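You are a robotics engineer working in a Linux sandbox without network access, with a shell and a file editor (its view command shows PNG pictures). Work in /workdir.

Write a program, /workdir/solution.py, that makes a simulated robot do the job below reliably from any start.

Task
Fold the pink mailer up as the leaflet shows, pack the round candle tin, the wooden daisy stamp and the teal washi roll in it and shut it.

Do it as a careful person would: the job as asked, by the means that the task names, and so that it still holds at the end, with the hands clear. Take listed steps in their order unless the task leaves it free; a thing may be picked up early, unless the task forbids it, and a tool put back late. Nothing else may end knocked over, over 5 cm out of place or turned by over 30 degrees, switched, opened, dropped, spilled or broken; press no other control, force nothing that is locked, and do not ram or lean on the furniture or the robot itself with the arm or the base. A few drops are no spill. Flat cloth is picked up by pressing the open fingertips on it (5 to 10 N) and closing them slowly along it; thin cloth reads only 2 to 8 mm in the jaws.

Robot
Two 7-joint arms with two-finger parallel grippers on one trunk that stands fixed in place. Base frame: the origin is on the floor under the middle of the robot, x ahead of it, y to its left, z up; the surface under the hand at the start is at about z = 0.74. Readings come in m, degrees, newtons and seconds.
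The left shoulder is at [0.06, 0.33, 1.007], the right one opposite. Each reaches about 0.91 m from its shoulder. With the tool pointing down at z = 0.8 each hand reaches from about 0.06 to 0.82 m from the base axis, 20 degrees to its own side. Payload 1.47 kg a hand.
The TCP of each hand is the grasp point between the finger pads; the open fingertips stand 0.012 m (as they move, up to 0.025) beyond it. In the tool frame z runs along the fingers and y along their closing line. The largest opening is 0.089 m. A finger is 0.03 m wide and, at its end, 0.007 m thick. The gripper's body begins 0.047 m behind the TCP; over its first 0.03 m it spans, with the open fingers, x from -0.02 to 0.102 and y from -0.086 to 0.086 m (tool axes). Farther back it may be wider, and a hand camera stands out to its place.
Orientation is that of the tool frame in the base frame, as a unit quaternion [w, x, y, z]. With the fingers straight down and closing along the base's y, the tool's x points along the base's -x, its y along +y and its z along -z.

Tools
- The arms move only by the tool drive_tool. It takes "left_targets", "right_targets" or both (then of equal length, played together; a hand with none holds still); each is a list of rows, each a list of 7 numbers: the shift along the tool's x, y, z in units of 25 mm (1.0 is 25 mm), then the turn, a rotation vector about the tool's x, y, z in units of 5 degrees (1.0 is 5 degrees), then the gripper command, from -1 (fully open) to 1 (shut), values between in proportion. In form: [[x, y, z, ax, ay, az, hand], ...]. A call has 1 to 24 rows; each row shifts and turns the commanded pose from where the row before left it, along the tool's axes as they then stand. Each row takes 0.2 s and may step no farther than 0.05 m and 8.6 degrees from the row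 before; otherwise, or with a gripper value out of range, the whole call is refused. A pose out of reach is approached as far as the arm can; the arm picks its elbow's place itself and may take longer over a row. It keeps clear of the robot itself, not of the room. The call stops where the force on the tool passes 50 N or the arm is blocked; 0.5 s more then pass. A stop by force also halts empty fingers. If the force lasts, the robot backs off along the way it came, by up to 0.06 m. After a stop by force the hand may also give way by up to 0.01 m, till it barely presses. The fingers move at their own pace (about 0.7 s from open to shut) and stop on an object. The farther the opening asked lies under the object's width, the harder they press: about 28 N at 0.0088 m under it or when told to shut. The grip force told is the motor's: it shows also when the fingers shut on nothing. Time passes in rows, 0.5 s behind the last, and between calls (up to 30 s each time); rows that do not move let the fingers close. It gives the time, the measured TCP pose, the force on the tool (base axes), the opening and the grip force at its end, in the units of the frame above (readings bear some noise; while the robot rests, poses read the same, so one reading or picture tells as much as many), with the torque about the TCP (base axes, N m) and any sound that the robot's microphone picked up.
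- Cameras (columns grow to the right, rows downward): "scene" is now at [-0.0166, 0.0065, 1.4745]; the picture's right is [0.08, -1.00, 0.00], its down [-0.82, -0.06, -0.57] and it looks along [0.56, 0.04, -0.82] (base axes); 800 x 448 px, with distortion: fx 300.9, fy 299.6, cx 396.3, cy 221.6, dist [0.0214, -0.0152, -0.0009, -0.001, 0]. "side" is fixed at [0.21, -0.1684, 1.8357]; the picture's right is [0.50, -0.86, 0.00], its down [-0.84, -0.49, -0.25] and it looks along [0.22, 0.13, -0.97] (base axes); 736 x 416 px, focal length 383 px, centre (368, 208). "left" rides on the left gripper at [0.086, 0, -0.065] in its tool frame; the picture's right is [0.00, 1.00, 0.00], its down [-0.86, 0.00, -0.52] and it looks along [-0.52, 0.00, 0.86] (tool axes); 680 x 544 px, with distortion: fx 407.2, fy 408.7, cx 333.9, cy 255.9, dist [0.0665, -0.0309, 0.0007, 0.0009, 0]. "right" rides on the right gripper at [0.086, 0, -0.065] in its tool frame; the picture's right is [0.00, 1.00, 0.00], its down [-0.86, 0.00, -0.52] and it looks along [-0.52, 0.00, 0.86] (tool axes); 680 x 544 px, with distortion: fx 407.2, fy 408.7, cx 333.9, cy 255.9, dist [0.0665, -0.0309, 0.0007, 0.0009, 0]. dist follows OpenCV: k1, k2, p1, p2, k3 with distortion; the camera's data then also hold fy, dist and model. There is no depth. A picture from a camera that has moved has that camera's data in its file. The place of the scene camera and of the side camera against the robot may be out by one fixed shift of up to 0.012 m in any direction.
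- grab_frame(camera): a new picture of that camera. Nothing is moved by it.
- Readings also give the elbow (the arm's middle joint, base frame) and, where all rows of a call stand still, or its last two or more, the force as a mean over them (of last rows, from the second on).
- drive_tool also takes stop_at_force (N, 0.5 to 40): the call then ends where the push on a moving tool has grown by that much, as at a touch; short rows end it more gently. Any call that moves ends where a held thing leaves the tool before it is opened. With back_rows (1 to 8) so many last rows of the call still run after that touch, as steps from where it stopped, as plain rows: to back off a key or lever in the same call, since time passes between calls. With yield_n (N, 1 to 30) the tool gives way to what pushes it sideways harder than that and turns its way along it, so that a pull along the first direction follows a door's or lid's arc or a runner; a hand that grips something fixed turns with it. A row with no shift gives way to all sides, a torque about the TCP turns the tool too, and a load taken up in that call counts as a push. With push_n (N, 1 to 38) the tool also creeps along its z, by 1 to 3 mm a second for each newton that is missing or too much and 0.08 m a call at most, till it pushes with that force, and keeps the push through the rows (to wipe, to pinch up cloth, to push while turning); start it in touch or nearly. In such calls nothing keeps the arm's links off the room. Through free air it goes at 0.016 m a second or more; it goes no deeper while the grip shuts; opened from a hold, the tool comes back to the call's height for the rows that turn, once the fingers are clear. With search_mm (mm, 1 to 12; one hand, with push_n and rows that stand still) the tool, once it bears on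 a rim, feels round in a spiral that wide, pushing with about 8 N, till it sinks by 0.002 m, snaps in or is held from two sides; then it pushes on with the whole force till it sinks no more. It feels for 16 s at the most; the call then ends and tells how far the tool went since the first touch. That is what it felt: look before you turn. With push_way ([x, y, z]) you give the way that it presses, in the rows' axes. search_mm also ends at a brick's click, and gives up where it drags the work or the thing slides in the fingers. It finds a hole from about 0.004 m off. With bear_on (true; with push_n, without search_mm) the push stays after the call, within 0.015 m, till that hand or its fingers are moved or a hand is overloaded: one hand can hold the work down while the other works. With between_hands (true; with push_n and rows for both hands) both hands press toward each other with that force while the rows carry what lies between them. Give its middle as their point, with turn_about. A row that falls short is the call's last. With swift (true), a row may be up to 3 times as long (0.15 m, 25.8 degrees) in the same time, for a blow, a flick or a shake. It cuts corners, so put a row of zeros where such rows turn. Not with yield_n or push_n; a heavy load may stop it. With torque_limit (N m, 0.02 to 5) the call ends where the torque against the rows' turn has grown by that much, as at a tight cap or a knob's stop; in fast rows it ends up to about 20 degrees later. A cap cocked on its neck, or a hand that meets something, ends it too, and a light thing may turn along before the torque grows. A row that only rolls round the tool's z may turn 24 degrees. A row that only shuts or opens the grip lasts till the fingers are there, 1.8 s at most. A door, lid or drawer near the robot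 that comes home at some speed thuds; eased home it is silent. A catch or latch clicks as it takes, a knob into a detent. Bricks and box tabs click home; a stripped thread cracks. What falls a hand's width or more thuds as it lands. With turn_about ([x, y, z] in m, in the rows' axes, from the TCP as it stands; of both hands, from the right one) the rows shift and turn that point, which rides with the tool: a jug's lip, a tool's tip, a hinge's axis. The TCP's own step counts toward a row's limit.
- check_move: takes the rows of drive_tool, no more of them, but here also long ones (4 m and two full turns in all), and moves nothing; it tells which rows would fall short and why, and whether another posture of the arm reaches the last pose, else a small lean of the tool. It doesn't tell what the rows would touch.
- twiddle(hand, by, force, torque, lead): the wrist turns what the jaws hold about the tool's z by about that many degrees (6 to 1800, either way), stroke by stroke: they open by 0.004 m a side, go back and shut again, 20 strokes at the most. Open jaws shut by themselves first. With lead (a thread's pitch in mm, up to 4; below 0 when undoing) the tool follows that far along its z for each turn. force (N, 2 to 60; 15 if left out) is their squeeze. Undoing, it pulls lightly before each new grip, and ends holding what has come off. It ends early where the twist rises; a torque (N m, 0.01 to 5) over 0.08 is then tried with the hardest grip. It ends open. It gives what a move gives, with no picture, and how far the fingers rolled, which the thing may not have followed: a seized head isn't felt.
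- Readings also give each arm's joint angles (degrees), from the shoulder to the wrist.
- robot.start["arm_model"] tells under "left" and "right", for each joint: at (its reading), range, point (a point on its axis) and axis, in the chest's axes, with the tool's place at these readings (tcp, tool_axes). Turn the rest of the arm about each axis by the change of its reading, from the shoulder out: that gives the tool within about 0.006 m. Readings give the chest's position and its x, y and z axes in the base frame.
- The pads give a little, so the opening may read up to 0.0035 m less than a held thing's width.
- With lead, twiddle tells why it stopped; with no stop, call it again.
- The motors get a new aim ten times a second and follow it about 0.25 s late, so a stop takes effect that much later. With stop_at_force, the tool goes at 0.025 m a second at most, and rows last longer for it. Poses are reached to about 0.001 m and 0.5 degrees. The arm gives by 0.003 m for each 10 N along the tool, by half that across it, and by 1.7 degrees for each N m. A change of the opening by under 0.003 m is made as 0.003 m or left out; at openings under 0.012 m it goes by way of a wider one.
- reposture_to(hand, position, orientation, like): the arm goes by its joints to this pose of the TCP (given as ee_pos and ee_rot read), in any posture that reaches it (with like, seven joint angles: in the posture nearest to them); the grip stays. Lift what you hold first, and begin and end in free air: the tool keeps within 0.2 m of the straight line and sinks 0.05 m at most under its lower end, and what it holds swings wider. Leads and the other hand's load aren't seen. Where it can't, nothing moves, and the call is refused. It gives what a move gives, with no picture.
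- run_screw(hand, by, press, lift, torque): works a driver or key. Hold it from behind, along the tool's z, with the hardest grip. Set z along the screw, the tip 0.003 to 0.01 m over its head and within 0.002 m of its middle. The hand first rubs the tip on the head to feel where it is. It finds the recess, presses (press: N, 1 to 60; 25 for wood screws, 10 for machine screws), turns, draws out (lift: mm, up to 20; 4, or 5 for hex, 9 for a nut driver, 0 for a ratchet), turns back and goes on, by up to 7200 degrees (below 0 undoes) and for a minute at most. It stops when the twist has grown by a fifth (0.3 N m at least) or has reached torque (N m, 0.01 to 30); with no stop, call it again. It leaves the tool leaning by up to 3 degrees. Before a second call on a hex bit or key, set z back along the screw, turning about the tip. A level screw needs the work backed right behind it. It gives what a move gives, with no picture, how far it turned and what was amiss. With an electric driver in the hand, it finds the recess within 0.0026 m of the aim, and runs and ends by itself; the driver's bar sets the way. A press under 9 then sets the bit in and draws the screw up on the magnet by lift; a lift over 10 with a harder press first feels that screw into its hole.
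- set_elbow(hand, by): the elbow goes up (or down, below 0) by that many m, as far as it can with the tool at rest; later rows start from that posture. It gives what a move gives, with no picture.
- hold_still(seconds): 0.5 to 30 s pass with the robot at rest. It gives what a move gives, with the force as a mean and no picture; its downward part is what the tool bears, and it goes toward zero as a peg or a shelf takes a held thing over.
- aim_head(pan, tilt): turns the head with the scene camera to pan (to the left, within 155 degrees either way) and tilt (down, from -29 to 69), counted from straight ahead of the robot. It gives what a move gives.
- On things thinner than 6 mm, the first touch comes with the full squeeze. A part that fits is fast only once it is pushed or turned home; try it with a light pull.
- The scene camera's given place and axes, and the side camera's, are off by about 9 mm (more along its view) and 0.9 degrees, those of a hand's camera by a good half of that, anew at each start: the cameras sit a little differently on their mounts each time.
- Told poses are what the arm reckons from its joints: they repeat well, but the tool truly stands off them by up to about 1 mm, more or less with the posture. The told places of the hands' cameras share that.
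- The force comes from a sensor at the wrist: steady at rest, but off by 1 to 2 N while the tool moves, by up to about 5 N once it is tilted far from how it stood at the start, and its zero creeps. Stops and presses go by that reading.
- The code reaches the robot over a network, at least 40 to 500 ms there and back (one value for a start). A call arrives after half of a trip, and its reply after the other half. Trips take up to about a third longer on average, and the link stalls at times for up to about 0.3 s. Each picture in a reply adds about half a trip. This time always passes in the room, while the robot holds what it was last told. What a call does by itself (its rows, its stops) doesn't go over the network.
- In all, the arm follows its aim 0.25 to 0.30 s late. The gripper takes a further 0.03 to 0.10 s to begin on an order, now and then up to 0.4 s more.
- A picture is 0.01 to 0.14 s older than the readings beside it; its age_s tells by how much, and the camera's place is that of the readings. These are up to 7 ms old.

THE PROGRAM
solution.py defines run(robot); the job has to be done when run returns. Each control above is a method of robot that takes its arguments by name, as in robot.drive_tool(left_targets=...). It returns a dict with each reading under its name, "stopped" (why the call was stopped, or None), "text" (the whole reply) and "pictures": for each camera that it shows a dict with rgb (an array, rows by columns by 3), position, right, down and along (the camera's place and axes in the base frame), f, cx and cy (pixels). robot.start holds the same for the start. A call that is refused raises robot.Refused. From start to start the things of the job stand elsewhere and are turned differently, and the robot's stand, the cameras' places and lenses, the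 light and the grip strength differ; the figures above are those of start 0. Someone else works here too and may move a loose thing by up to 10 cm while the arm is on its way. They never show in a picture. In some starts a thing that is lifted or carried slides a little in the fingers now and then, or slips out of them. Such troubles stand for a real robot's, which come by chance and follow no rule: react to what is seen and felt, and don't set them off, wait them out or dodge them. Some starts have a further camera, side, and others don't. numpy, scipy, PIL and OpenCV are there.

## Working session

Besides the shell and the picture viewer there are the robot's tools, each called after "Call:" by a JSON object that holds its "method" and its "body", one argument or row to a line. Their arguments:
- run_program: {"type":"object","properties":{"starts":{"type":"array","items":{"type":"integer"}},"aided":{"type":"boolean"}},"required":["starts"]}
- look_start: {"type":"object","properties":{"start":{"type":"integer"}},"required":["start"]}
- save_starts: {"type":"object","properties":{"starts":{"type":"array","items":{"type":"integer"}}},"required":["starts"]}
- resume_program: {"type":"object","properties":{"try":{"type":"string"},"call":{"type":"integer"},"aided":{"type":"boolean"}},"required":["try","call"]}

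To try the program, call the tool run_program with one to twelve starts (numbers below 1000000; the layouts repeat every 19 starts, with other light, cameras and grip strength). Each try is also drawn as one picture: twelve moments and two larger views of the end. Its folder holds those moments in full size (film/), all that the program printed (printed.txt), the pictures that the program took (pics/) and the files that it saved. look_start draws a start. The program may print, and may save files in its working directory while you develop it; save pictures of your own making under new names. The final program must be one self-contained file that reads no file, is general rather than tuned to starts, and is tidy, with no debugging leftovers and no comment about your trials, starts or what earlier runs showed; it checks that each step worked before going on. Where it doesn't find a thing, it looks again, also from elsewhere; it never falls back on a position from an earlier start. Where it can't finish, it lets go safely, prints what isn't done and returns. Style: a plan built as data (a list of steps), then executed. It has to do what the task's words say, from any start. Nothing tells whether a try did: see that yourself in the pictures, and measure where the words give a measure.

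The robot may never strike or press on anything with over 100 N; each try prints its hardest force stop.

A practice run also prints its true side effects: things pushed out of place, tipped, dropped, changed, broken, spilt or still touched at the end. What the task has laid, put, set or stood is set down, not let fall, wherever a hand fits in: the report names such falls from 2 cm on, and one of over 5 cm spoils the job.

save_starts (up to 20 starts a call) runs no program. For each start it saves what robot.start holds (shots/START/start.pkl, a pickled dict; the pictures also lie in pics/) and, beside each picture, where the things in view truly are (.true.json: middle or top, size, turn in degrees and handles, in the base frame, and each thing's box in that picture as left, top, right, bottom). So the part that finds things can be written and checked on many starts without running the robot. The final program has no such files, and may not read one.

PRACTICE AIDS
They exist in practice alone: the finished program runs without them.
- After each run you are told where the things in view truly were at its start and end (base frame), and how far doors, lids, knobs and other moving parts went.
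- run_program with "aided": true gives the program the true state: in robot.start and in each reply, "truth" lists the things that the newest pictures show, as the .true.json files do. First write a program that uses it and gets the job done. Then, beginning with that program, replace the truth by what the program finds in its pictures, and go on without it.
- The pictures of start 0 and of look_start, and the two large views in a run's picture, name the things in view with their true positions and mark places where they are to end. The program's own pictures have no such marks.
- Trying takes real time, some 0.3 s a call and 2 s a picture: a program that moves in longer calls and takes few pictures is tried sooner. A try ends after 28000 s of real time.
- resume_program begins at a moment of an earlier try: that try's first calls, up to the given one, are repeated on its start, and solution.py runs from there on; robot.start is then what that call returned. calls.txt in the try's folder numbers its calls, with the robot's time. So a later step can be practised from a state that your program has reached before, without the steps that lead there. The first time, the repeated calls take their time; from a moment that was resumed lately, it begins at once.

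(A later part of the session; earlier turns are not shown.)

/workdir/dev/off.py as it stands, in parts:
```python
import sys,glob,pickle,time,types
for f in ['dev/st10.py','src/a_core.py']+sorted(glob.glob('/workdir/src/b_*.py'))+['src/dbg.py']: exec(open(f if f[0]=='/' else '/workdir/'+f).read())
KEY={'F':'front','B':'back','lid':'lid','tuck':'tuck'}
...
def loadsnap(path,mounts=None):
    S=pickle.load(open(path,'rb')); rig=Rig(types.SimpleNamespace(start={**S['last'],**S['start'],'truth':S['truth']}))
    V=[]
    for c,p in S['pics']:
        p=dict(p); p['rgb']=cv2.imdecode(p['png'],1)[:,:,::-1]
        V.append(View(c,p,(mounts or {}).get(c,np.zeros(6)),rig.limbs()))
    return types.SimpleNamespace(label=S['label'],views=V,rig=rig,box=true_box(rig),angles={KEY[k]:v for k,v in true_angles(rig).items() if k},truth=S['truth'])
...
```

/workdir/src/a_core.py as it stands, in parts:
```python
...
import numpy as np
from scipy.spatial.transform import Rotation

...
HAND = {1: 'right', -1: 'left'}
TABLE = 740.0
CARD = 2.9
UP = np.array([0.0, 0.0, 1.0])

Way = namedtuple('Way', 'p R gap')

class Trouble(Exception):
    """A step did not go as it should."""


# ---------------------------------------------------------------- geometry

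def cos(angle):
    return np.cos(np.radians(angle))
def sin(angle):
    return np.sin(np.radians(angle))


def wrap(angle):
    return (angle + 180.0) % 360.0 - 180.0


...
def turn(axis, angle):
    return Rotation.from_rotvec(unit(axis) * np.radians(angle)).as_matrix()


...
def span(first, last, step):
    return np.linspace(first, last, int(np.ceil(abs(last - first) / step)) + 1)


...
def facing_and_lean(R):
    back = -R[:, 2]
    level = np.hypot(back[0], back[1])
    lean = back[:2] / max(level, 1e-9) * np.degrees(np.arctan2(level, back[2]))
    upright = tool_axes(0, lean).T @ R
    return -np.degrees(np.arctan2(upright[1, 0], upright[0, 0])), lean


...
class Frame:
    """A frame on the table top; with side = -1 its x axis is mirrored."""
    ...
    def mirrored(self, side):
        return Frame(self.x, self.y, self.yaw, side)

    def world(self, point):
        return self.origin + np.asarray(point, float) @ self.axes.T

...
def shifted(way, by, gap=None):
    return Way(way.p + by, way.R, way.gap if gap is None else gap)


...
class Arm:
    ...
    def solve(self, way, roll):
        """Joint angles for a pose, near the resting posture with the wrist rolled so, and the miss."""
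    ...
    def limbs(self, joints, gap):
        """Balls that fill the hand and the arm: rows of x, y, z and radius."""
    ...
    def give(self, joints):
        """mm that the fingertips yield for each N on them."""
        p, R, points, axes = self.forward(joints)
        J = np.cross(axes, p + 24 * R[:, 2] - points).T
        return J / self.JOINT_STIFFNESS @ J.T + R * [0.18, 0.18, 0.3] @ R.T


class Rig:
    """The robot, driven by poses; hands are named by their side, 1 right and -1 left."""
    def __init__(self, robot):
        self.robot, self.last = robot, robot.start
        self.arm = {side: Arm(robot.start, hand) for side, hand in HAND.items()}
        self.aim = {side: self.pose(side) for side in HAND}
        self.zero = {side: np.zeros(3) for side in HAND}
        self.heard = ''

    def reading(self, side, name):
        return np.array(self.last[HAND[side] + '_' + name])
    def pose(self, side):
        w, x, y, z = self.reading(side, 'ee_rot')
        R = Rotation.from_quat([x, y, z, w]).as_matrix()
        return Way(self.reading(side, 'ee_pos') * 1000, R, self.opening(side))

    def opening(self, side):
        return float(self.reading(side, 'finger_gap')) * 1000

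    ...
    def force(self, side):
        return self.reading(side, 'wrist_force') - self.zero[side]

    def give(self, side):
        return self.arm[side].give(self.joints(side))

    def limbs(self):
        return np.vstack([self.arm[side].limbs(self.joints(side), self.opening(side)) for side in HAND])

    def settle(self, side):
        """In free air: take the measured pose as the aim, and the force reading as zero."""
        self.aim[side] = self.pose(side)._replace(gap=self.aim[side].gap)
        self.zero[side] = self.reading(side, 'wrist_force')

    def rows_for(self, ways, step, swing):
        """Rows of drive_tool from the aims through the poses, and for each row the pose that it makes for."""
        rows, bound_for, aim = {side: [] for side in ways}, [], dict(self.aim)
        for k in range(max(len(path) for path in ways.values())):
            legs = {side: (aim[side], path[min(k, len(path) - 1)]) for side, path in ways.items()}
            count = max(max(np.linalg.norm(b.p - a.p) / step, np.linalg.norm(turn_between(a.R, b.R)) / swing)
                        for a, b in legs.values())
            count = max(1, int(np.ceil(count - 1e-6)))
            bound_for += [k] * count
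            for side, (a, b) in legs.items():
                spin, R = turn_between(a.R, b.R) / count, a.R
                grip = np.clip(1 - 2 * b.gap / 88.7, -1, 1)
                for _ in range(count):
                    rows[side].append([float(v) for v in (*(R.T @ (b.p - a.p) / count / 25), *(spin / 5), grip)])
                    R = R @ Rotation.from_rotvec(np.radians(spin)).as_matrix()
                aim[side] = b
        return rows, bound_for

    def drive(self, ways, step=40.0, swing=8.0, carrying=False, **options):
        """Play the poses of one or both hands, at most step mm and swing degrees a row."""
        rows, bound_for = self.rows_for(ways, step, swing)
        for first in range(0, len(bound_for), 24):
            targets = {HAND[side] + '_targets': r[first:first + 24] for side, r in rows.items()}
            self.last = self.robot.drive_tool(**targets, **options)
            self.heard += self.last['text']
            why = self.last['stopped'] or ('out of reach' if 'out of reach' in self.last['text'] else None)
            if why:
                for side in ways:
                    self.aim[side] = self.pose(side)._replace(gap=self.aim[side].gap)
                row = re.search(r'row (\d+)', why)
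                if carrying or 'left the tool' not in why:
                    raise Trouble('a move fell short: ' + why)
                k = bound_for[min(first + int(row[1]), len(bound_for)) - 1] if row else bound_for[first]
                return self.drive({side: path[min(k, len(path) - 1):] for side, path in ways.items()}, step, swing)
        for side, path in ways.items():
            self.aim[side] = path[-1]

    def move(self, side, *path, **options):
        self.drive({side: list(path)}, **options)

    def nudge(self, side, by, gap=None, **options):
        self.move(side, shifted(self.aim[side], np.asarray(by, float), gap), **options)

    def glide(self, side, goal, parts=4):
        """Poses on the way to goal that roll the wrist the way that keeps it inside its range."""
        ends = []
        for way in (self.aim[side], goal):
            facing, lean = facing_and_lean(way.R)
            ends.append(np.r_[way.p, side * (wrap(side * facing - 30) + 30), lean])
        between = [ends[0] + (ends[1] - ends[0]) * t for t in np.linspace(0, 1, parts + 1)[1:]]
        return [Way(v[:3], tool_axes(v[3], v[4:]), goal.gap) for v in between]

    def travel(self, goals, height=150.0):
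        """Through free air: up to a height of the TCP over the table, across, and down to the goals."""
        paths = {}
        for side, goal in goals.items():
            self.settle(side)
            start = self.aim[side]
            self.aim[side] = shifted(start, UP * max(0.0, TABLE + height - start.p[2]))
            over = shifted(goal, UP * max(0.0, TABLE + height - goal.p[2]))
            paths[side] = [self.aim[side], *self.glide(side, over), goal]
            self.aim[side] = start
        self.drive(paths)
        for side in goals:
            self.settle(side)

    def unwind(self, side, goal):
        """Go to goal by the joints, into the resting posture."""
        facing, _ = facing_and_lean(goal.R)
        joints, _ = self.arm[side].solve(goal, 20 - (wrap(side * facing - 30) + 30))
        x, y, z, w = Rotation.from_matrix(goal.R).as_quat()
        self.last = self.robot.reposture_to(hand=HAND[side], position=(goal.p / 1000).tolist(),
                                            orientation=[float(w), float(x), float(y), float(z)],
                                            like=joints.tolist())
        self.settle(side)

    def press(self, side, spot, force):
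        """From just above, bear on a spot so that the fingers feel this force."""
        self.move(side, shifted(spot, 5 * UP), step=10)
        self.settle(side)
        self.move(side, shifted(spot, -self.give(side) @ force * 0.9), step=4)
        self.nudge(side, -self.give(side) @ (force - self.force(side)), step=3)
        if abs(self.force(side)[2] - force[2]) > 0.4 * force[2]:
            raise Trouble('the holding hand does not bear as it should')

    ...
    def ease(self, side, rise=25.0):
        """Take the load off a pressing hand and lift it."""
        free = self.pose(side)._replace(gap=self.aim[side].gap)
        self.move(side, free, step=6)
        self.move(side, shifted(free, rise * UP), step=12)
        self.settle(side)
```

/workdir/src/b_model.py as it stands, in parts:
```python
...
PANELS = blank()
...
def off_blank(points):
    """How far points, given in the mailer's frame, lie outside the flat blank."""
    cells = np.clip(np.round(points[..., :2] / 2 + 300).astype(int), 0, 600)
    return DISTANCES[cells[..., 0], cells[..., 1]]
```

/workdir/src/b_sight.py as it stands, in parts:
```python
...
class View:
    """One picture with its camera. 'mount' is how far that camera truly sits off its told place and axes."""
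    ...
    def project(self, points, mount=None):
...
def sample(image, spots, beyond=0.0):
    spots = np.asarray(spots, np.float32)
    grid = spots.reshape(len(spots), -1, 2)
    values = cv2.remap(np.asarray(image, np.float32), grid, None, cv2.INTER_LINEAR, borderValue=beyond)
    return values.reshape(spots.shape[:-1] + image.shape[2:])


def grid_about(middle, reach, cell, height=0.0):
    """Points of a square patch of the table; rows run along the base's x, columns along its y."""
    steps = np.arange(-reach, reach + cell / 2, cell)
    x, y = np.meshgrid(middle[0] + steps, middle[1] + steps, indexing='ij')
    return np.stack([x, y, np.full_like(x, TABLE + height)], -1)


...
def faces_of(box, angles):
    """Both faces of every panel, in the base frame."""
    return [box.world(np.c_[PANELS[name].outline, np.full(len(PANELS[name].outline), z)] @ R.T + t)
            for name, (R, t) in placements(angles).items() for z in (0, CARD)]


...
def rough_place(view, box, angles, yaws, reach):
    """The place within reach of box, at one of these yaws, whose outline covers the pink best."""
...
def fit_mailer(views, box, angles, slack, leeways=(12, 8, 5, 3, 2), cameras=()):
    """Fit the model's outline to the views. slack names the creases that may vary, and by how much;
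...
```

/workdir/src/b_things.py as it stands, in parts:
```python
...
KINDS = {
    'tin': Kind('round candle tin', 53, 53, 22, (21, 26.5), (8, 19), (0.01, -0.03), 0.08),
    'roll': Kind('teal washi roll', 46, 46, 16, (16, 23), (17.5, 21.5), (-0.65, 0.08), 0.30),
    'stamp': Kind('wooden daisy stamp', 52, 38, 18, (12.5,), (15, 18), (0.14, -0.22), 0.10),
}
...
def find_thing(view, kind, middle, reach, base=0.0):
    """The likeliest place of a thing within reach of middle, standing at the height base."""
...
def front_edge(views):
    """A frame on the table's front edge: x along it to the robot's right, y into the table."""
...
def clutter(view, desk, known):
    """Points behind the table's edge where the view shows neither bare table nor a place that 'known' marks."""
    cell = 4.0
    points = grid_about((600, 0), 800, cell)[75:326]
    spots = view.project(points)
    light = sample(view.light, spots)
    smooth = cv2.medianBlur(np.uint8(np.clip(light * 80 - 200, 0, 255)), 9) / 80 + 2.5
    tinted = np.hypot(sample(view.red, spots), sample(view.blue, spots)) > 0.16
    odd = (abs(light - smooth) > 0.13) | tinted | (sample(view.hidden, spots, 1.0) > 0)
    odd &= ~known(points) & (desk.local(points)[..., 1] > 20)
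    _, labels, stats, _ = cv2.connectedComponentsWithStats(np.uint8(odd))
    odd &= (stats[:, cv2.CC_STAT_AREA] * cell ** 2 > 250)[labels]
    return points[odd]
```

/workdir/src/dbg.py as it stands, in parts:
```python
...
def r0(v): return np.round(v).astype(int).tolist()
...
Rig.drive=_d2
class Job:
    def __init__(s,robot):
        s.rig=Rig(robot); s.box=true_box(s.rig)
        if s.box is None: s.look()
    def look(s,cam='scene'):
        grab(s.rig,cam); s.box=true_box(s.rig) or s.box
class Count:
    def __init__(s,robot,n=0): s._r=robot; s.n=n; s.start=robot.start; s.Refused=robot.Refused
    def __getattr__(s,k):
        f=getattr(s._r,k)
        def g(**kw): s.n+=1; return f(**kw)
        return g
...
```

```bash
cd /workdir; mkdir -p old; cp -r src old/src1; python - <<'E'
s=open('src/a_core.py').read()
a=s.index("    def drive(self, ways"); b=s.index("    def move(self, side")
s=s[:a]+'''    def drive(self, ways, step=40.0, swing=8.0, carrying=False, **options):
        """Play the poses of one or both hands, at most step mm and swing degrees a row."""
        rows, bound_for = self.rows_for(ways, step, swing)
        for first in range(0, len(bound_for), 24):
            targets = {HAND[side] + '_targets': r[first:first + 24] for side, r in rows.items()}
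            self.last = self.robot.drive_tool(**targets, **options)
            self.heard += self.last['text']
            why = self.last['stopped'] or ('out of reach' if 'out of reach' in self.last['text'] else None)
            if why:
                bearing = {side: [self.aim[side]] for side in self.bearing - set(ways)}
                for side in HAND:
                    gap = ways[side][min(bound_for[first], len(ways[side]) - 1)].gap if side in ways else None
                    self.aim[side] = self.pose(side)._replace(gap=self.aim[side].gap if gap is None else gap)
                if 'left the tool' not in why:
                    raise Stopped(why)
                if carrying:
                    raise Trouble('it slipped from the fingers')
                if bearing:
                    self.drive(bearing, 3)
                row = re.search(r'row (\\d+)', why)
                k = bound_for[min(first + int(row[1]), len(bound_for)) - 1] if row else bound_for[first]
                return self.drive({side: path[min(k, len(path) - 1):] for side, path in ways.items()}, step, swing)
        for side, path in ways.items():
            self.aim[side] = path[-1]

    def feel(self, side, way, force, step=4.0, **options):
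        """Go toward a pose till something is met; tells whether it was."""
        try:
            self.move(side, way, step=step, stop_at_force=force, **options)
        except Stopped:
            return True
        return False

    def mind(self, side, most):
        if np.linalg.norm(self.force(side)) > most:
            raise Trouble('the card resists more than it should')

'''+s[b:]
s=s.replace('''class Trouble(Exception):
    """A step did not go as it should."""
''','''class Trouble(Exception):
    """A step did not go as it should."""


class Stopped(Trouble):
    """A move ended early."""
''')
s=s.replace("        self.heard = ''\n\n    def reading","        self.bearing = set()\n        self.heard = ''\n\n    def reading")
s=s.replace('''        self.move(side, shifted(spot, -self.give(side) @ force * 0.9), step=4)
''','''        self.bearing.add(side)
        self.move(side, shifted(spot, -self.give(side) @ force * 0.9), step=4)
''')
s=s.replace('''        free = self.pose(side)._replace(gap=self.aim[side].gap)
        self.move(side, free, step=6)
        self.move(side, shifted(free, rise * UP), step=12)
''','''        self.bearing.discard(side)
        free = self.pose(side)._replace(gap=self.aim[side].gap)
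        self.move(side, free, shifted(free, 6 * UP), shifted(free, rise * UP), step=10)
''')
s=s.replace('''    def unwind(self, side, goal):
        """Go to goal by the joints, into the resting posture."""
        facing, _ = facing_and_lean(goal.R)
        joints, _ = self.arm[side].solve(goal, 20 - (wrap(side * facing - 30) + 30))
''','''    def posture(self, side, way):
        """The resting posture for a pose, and by how much it misses it."""
        facing, _ = facing_and_lean(way.R)
        return self.arm[side].solve(way, 20 - (wrap(side * facing - 30) + 30))

    def unwind(self, side, goal):
        """Go to goal by the joints, into the resting posture."""
        joints, _ = self.posture(side, goal)
''')
s=s.replace("UP = np.array([0.0, 0.0, 1.0])\n","OPEN = 88.7\nUP = np.array([0.0, 0.0, 1.0])\n").replace("b.gap / 88.7","b.gap / OPEN")
s+='''

    def reaches(self, side, way):
        """Whether the wrist for this pose lies well within the arm's length."""
        return np.linalg.norm(way.p - 247 * way.R[:, 2] - self.arm[side].points[1]) < 705
'''
s=s.replace("        self.settle(side)\n\n\n    def reaches","        self.settle(side)\n\n    def reaches")
open('src/a_core.py','w').write(s)
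E
cat > src/c_job.py <<'E'


# ---------------------------------------------------------------- what is known, and looking

CAMERAS = ('left', 'right', 'scene')
AHEAD = Frame(0.0, 0.0, -90.0)


class Job:
    """The robot and all that it has seen."""

    def __init__(self, robot):
        self.rig = Rig(robot)
        self.mounts = {name: np.zeros(6) for name in CAMERAS}
        self.desk = self.box = self.route = self.clutter = None
        self.angles, self.things, self.packed = {}, {}, set()

    def view(self, name):
        """A picture; one that is washed out is taken again, since the exposure follows late."""
        for _ in range(3):
            picture = self.rig.robot.grab_frame(camera=name)['pictures'][name]
            if np.mean(picture['rgb'][::4, ::4, 0] >= 254) < 0.15:
                break
        return View(name, picture, self.mounts[name], self.rig.limbs())

    def look(self, expected=None, cameras=CAMERAS):
        """Measure the mailer's place and folds; expected gives the likely angles of creases that were just worked."""
        expected = expected or {}
        views = [self.view(name) for name in cameras]
        fit = measure(views, self.box, {**self.angles, **expected}, expected)
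        if fit.agreement < 0.5:
            raise Trouble('the mailer is not where it should be')
        self.box, self.angles = fit.box, fit.angles
        return views

    def perch(self, side):
        """From where a hand's camera overlooks the mailer, with the hand clear of it."""
        middle = Frame(np.clip(self.box.x, 440, 560), np.clip(self.box.y, -80, 80), -90, side)
        return middle.way((190, 20, 245), 0, (12, 0), OPEN)

    def withdraw(self, *sides):
        """Take hands back to their perches, and their arms into the resting posture."""
        rig = self.rig
        for side in sides:
            if side in rig.bearing:
                rig.ease(side)
            rig.travel({side: self.perch(side)}, 255)
            if abs(rig.posture(side, rig.aim[side])[0] - rig.joints(side))[[0, 2]].max() > 50:
                rig.nudge(side, 60 * UP)
                rig.unwind(side, rig.aim[side])
                rig.move(side, self.perch(side))

    def stand_wide(self):
        """Both hands out to the sides, so that the head sees the whole table."""
        self.rig.travel({side: wide_way(side) for side in HAND}, 255)


def wide_way(side):
    return AHEAD.mirrored(side).way((440, 450, 310), 90, (0, -30), OPEN)


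def measure(views, box, angles, worked):
    slack = {name: 20.0 if name in worked else 3.0 for name, panel in PANELS.items() if panel.parent and angles}
    fit = fit_mailer(views, box, angles, slack)
    if fit.agreement < 0.7:
        rough = rough_place(views[-1], box, angles, box.yaw + np.arange(-45, 46, 5), 150)
        fit = max(fit, fit_mailer(views, rough, angles, slack), key=lambda f: f.agreement)
    return fit
E
cat > src/d_table.py <<'E'


# ---------------------------------------------------------------- surveying and making room

MIDDLE = np.array([0.0, 55.0, 0.0])
INSET = 84.0


def survey(job):
    """Find the flat blank, true up the cameras on it, and find the table's front edge."""
    rig = job.rig
    rig.drive({side: [Way(np.array([400.0, -300.0 * side, TABLE + 320]), rig.aim[side].R, OPEN)] for side in HAND})
    for side in HAND:
        rig.unwind(side, wide_way(side))
    rig.last = rig.robot.aim_head(pan=0, tilt=52)
    views = [job.view('scene')]
    rough = rough_place(views[0], Frame(550, 0, 0), {}, np.arange(0, 360, 5), 400)
    middle = rough.world(MIDDLE)
    over = Frame(np.clip(middle[0], 480, 540), np.clip(middle[1], -80, 100), -90)
    for point, facing, lean in (((140, 10, 290), 90, (15, -25)), ((200, 30, 270), 180, (45, 0)),
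                                ((130, 30, 290), 0, (0, 0))):
        rig.travel({side: over.mirrored(side).way(point, facing, lean, OPEN) for side in HAND})
        views += [job.view(name) for name in HAND.values()]
    start = fit_mailer(views[1:], rough, {}, {}, (40, 25, 15)).box
    fit = fit_mailer(views, start, {}, {}, (40, 25, 14, 8, 5, 3, 2, 2), CAMERAS)
    if min(fit_mailer([view], fit.box, {}, {}, (2,)).agreement for view in views) < 0.55:
        raise Trouble('the pictures of the flat mailer do not agree')
    job.box, job.mounts, job.desk = fit.box, fit.mounts, front_edge(views[1:])
    if job.desk is None:
        raise Trouble("the table's front edge is not seen")


def take_stock(job):
    """With the whole table in view, find the mailer, the things to pack, and what else stands there."""
    job.stand_wide()
    view = job.look(cameras=('scene',))[0]
    for name, kind in KINDS.items():
        job.things[name] = find_thing(view, kind, np.array([job.desk.x + 200, 0, 0]), 680)

    def known(points):
        near = [np.linalg.norm(points[..., :2] - thing.p[:2], axis=-1) < 55 for thing in job.things.values()]
        return (off_blank(job.box.local(points)) < 12) | np.any(near, 0)

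    job.clutter = clutter(view, job.desk, known)


def blank_at(desk, pose):
    """The mailer's frame for a pose of its middle: x, y and turn in the desk's frame."""
    yaw = desk.yaw + pose[2]
    origin = desk.world([pose[0], pose[1], 0]) - turn(UP, yaw) @ MIDDLE
    return Frame(origin[0], origin[1], wrap(yaw))


def pose_of(desk, box):
    return np.r_[desk.local(box.world(MIDDLE))[:2], wrap(box.yaw - desk.yaw)]


def gaps_to_blank(poses, points):
    """For poses of the blank and points in the desk's frame, how far each point lies outside it."""
    offset = (points[:, :2] @ [1, 1j]) - (poses[..., :2] @ [1, 1j])[..., None]
    local = offset * np.exp(-1j * np.radians(poses[..., 2:]))
    return off_blank(np.stack([local.real, local.imag + MIDDLE[1]], -1))


def room_to_fold(points, across):
    """How far points of the desk's frame lie outside the room that the folding takes at this place."""
    x, y = abs(points[..., 0] - across), points[..., 1]
    return np.minimum(np.maximum(x - 265, y - 290), np.maximum(x - 185, y - 480))


def along(corners, count=12):
    """Poses along the legs between corner poses."""
    share = np.linspace(0, 1, count + 1)[1:, None]
    legs = corners[..., :-1, None, :] * (1 - share) + corners[..., 1:, None, :] * share
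    return legs.reshape(*corners.shape[:-2], -1, 3)


def plan_route(desk, box, clutter_points, things):
    """Corner poses that take the blank to the front edge, square to it, past what stands on the table."""
    fixed = desk.local(clutter_points)
    fixed = fixed[(abs(fixed[:, 0]) < 650) & (fixed[:, 1] < 650)]
    loose = desk.local([thing.p for thing in things.values()])
    places = np.arange(-70.0, 71, 5)
    crowding = [np.maximum(130 - room_to_fold(fixed, x), 0).max(initial=0) for x in places]
    across = places[np.argmin(np.square(crowding) / 60 + abs(places))]
    rim = np.concatenate([panel.outline for panel in PANELS.values()]) @ [1, 1j] - 1j * MIDDLE[1]

    def cost(corners):
        poses = along(corners)
        length = np.repeat(np.linalg.norm(np.diff(corners, axis=1) * [1, 1, 2.5], axis=2), 12, 1) / 12
        overhang = -(poses[..., 1] + (rim * np.exp(1j * np.radians(poses[..., 2:]))).imag.min(-1))
        pinch = np.maximum(35 - gaps_to_blank(poses, fixed).min(-1, initial=35), 0)
        stray = np.maximum(np.hypot(poses[..., 0], poses[..., 1] + desk.x - 400) - 230, 0)
        swept = (gaps_to_blank(poses, loose).min(1) < 45).sum(-1)
        return (length * (1 + (pinch / 6) ** 2 + (np.maximum(overhang - 40, 0) / 15) ** 2 + (stray / 20) ** 2)
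                ).sum(1) + 120 * swept

    start, routes, chance = pose_of(desk, box), [], np.random.default_rng(0)
    for end in (0.0, 360.0 * np.sign(start[2])):
        best = np.linspace(start, [across, INSET + MIDDLE[1], end], 4)
        for spread in np.geomspace(90, 8, 9):
            tries = best + chance.normal(size=(60, 4, 3)) * spread * [1, 1, 0.3] * [[0], [1], [1], [0]]
            tries[0] = best
            costs = cost(tries)
            best = tries[costs.argmin()]
        routes.append((costs.min(), best))
    return min(routes, key=lambda route: route[0])[1]


def free_spot(job, name, side):
    """The nearest spot where a thing is out of the mailer's way and easy to take up again."""
    desk = job.desk
    x, y = np.meshgrid(np.arange(-640.0, 641, 12), np.arange(45.0, 460, 12))
    spots = np.c_[x.ravel(), y.ravel(), np.zeros(x.size)]
    others = desk.local([thing.p for other, thing in job.things.items() if other != name])
    room = np.min([gaps_to_blank(np.vstack([job.route[:1], along(job.route)]), spots).min(0) - 62,
                   room_to_fold(spots, job.route[-1, 0]) - 38,
                   cKDTree(desk.local(job.clutter)).query(spots)[0] - 48,
                   cKDTree(others).query(spots)[0] - 85,
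                   670 - np.linalg.norm((desk.world(spots) - job.rig.arm[side].points[1])[:, :2], axis=1)], 0)
    way_there = np.linalg.norm(spots - desk.local(job.things[name].p), axis=1)
    best = np.argmin(way_there + 40 * np.maximum(-room, 0) + np.maximum(15 - room, 0))
    if room[best] < -15:
        raise Trouble('there is no free spot for the ' + KINDS[name].title)
    return desk.world(spots[best])


def in_the_way(job):
    """The things to pack that the blank would sweep, or that stand where it is to be folded."""
    names = []
    for name, thing in job.things.items():
        spot = job.desk.local(thing.p)
        gaps = gaps_to_blank(np.vstack([job.route[:1], along(job.route)]), spot[None])[:, 0]
        if gaps.min() < min(45, gaps[0] - 2) or gaps[0] < 20 or room_to_fold(spot, job.route[-1, 0]) < 25:
            names.append(name)
    return names


def make_room(job):
    take_stock(job)
    job.route = plan_route(job.desk, job.box, job.clutter, job.things)
    for name in in_the_way(job):
        set_aside(job, name)


def drag(job, goal):
    """With a hand pressing on it on either side, slide the flat blank toward a pose of its middle."""
    rig, desk = job.rig, job.desk
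    start = pose_of(desk, job.box)
    stroke = np.r_[goal[:2] - start[:2], wrap(goal[2] - start[2])] * [1.1, 1.1, 1.15]

    def hands(share, rise):
        x, y, _ = start + share * stroke
        frame = Frame(*desk.world([x, y - 10, 0])[:2], desk.yaw + (share - 0.5) * stroke[2])
        return {side: frame.mirrored(side).way((92, 0, CARD + 2 + rise), 0, (8, 0)) for side in HAND}

    rig.travel(hands(0, 12), 70)
    depth = {side: -rig.give(side) @ (6 * UP) for side in HAND}
    rig.drive({side: [shifted(way, depth[side])] for side, way in hands(0, 0).items()}, step=4)
    if not all(2 < rig.force(side)[2] < 16 for side in HAND):
        raise Trouble('the hands do not bear on the flat mailer as they should')
    shares = span(0, 1, 1 / max(np.hypot(*stroke[:2]) / 6, abs(stroke[2]) / 2, 1))[1:]
    rig.drive({side: [shifted(hands(share, 0)[side], depth[side]) for share in shares]
               + [hands(1, 3)[side], hands(1, 40)[side]._replace(gap=OPEN)] for side in HAND})
    rig.drive(dict((side, [way]) for side, way in
                   ((side, shifted(hands(1, 190)[side], desk.axes @ [60 * side, 0, 0], OPEN)) for side in HAND)))
    job.box = blank_at(desk, start + stroke / [1.1, 1.1, 1.15])


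def at_the_edge(job):
    x, y, turned = pose_of(job.desk, job.box) - job.route[-1]
    return abs(x) < 20 and abs(y) < 5 and abs(wrap(turned)) < 2.5


def slide_to_edge(job):
    """Follow the route stroke by stroke, looking after each."""
    ahead = along(job.route, 30)
    for _ in range(24):
        if at_the_edge(job):
            return
        offsets = ahead - pose_of(job.desk, job.box)
        sizes = np.maximum(np.hypot(offsets[:, 0], offsets[:, 1]) / 70, abs(wrap(offsets[:, 2])) / 36)
        if sizes.min() > 0.7:
            raise Trouble('the mailer has left its route')
        nearest = sizes.argmin()
        last = nearest + np.argmax(np.r_[sizes[nearest:], 2] > 1) - 1
        drag(job, ahead[last])
        ahead = ahead[nearest:]
        job.look()
    raise Trouble('the mailer does not follow the hands')
E
cat > src/e_pack.py <<'E'


# ---------------------------------------------------------------- taking things up and setting them down

SURE = {'tin': 0.45, 'roll': 0.3, 'stamp': 0.55}
BERTHS = {'tin': (-50, -4), 'roll': (52, -4), 'stamp': (3, -4)}
GRIP_HEIGHT = 6.0


def hand_for(job, thing):
    return 1 if thing.p[1] < job.box.y else -1


def grasp_of(job, name, side):
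    """The pose that takes a thing up by its length, upright if the arm allows, with the fingers clear of others."""
    kind, thing = KINDS[name], job.things[name]
    others = [(other.p, 30) for key, other in job.things.items() if key != name]
    bearings = np.arange(-180, 180, 15) if kind.length == kind.width else thing.yaw + np.array([90, -90])
    fixed, choices = cKDTree(job.clutter), []
    for bearing in bearings:
        for lean in (0, -12, 12, -22, 22, -32, 32):
            rise = GRIP_HEIGHT + 8 * abs(sin(lean))
            way = Frame(*thing.p[:2], bearing).way((0, 0, thing.p[2] - TABLE + rise), 0, (lean, 0), kind.length)
            fingers = thing.p + np.outer([1, -1], way.R[:, 1]) * (kind.length / 2 + 14)
            clear = min([fixed.query(fingers)[0].min()]
                        + [np.linalg.norm(fingers - p, axis=1).min() - radius for p, radius in others])
            awkward = abs(wrap(side * bearing + 45))
            far = not job.rig.reaches(side, way)
            choices.append((1000 * far + 12 * abs(lean) + 10 * max(25 - clear, 0) + awkward ** 2 / 150, way))
    return min(choices, key=lambda choice: choice[0])[1]


def search_for(job, name):
    """Look for a thing over the whole table: with the head, then with the hands' cameras."""
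    job.stand_wide()
    middle = np.array([job.desk.x + 200, 0, 0])
    best = find_thing(job.view('scene'), KINDS[name], middle, 680)
    for across, ahead in ((440, 520), (170, 520), (170, 400)):
        if best.score > SURE[name]:
            break
        job.rig.travel({side: AHEAD.mirrored(side).way((across, ahead, 330), 90, (0, -35), OPEN) for side in HAND})
        best = max([best] + [find_thing(job.view(camera), KINDS[name], middle, 680) for camera in HAND.values()],
                   key=lambda thing: thing.score)
    if best.score < SURE[name]:
        raise Trouble('the ' + KINDS[name].title + ' is not to be seen')
    job.things[name] = best


def take_up(job, name):
    """Hover over a thing till it is seen between the fingers, grip it, and tell the hand."""
    rig, kind = job.rig, KINDS[name]
    side, hovering = hand_for(job, job.things[name]), False
    for _ in range(6):
        before = job.things[name]
        grasp = grasp_of(job, name, side)
        rig.travel({side: shifted(grasp, 60 * UP, OPEN)}, 60 if hovering else 255)
        thing = find_thing(job.view(HAND[side]), kind, before.p, 130, before.p[2] - TABLE)
        hovering = thing.score > SURE[name]
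        if not hovering:
            search_for(job, name)
            side = hand_for(job, job.things[name])
            continue
        job.things[name] = thing
        if np.linalg.norm(thing.p - before.p) < 10 and abs(wrap(2 * (thing.yaw - before.yaw))) < 30:
            break
    else:
        raise Trouble('the ' + kind.title + ' is not found from near by')
    turned = turn(UP, wrap(2 * (thing.yaw - before.yaw)) / 2)
    grasp = Way(thing.p + turned @ (grasp.p - before.p), turned @ grasp.R, kind.length + 22)
    rig.move(side, shifted(grasp, (kind.height + 4) * UP), step=15)
    rig.settle(side)
    if rig.feel(side, grasp, 6):
        raise Trouble('the fingers came down on something')
    rig.nudge(side, 0, kind.length - 6)
    if abs(rig.opening(side) - kind.length + 1) > 4:
        raise Trouble('the fingers did not close on the ' + kind.title)
    return side


def set_down(job, side, way, kind, opening):
    """Lower what the hand holds till it stands, and let go of it."""
    rig = job.rig
    rig.move(side, shifted(way, 9 * UP), step=12, carrying=True)
    rig.feel(side, shifted(way, -3 * UP), 2.5, 1.5, carrying=True)
    rig.aim[side] = rig.pose(side)._replace(gap=rig.aim[side].gap)
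    rig.nudge(side, 0, kind.length + opening)


def set_aside(job, name):
    """Carry a thing, low over the table, to a spot where it is out of the way."""
    rig, kind = job.rig, KINDS[name]
    side = take_up(job, name)
    thing, held = job.things[name], rig.aim[side]
    spot = free_spot(job, name, side)
    between = np.linspace(thing.p, spot, 30)
    others = np.vstack([job.clutter] + [other.p + ring for key, other in job.things.items() if key != name
                                        for ring in 30 * np.array([[1, 0, 0], [-1, 0, 0], [0, 1, 0], [0, -1, 0]])])
    rise = (8 if cKDTree(others).query(between)[0].min() > 40 else 32) * UP
    there = shifted(held, spot - thing.p)
    rig.move(side, shifted(held, rise), shifted(there, rise), step=15, carrying=True)
    set_down(job, side, there, kind, 22)
    job.things[name] = thing._replace(p=spot)
    rig.nudge(side, 60 * UP, step=20)
    seen = find_thing(job.view(HAND[side]), kind, spot, 60)
    job.withdraw(side)
    if seen.score < SURE[name] or np.linalg.norm(seen.p - spot) > 15:
        raise Trouble('the ' + kind.title + ' does not stand where it was set down')
    job.things[name] = seen
E
python - <<'E'
s=open('/workdir/src/a_core.py').read()
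s=s.replace("from scipy.spatial.transform","from scipy.spatial import cKDTree\nfrom scipy.spatial.transform")
open('/workdir/src/a_core.py','w').write(s)
s=open('/workdir/src/b_things.py').read()
s=s.replace('''    odd &= (stats[:, cv2.CC_STAT_AREA] * cell ** 2 > 250)[labels]
    return points[odd]
''','''    area = stats[labels, cv2.CC_STAT_AREA] * cell ** 2 * odd
    boards = cv2.dilate(np.uint8((area > 4000) & (sample(view.card, spots) > 0.5)), np.ones((15, 15), np.uint8))
    return points[::3, ::3][cv2.dilate(np.uint8(area > 250) | boards, np.ones((2, 2), np.uint8))[::3, ::3] > 0]
''').replace('''a place that 'known' marks."""''','''a place that 'known' marks.
    The leaflet is as pale as the table, so its pink drawings are given a margin."""''')
open('/workdir/src/b_things.py','w').write(s)
E
sed -i "s#sorted(glob.glob('/workdir/src/b_\*.py'))+\['src/dbg.py'\]#sorted(glob.glob('/workdir/src/b_*.py'))+['src/c_job.py','src/d_table.py','src/e_pack.py','src/dbg.py']#" dev/off.py
python - <<'E'
s=open('/workdir/src/dbg.py').read()
a=s.index('class Job:'); b=s.index('class Count:')
s=s[:a]+s[b:]
open('/workdir/src/dbg.py','w').write(s)
E
cat > dev/t9.py <<'E'
exec(open('/workdir/dev/off.py').read())
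L=[]
for n in (2,9,16):
    S=[loadsnap(f) for f in sorted(glob.glob(f'runs/069_start{n}/snap*.pkl'))]; T=S[0].box
    V=[S[0].views[2]]+[v for s in S[1:] for v in s.views]
    f=fit_mailer(V,T,{},{},(40,25,14,8,5,3,2,2),('left','right','scene'))
    job=Job.__new__(Job); job.rig=S[0].rig; job.box=f.box; job.desk=front_edge(V[1:]); job.things={}; job.stand_wide=lambda:0; job.look=lambda **k:[V[0]]
    t=time.time(); take_stock(job); t1=time.time(); job.route=plan_route(job.desk,job.box,job.clutter,job.things); print(n,len(job.clutter),round(t1-t,1),round(time.time()-t1,1),r0(job.route),in_the_way(job))
    g=grid_about((600,0),800,2.5)[160:470,40:540]; im=sample(V[0].rgb,V[0].project(g))[:,:,::-1].astype(np.uint8).copy()
    px=lambda P:np.round((np.asarray(P)[...,1::-1]-g[0,0,1::-1])/2.5).astype(np.int32)
    for c in px(job.clutter): cv2.circle(im,tuple(c.tolist()),1,(255,0,0),-1)
    for p in along(job.route,3):
        m=np.zeros(im.shape[:2],np.uint8)
        for fc in faces_of(blank_at(job.desk,p),{})[::2]: cv2.fillPoly(m,[px(fc)],1)
        cv2.drawContours(im,cv2.findContours(m,cv2.RETR_EXTERNAL,cv2.CHAIN_APPROX_NONE)[0],-1,(0,0,160),1)
    for k in in_the_way(job):
        s=free_spot(job,k,hand_for(job,job.things[k])); cv2.line(im,tuple(px(job.things[k].p).tolist()),tuple(px(s).tolist()),(0,200,0),2); cv2.circle(im,tuple(px(s).tolist()),10,(0,200,0),2); job.things[k]=job.things[k]._replace(p=s)
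    L.append(im[::-1,::-1])
cv2.imwrite('v/a.png',np.hstack(L))
E
rm -f v/a.png; python dev/t9.py
```

```text
2 2611 0.6 1.6 [[-241, 159, 17], [-209, 140, 17], [-85, 137, -4], [-20, 139, 0]] ['tin', 'roll']
9 3223 0.5 1.8 [[-179, 195, 141], [-118, 213, 91], [-48, 180, 22], [-20, 139, 0]] ['tin', 'roll']
16 3237 0.5 1.5 [[-175, 230, -103], [-132, 211, -71], [-74, 180, -35], [-15, 139, 0]] ['tin', 'roll']
```

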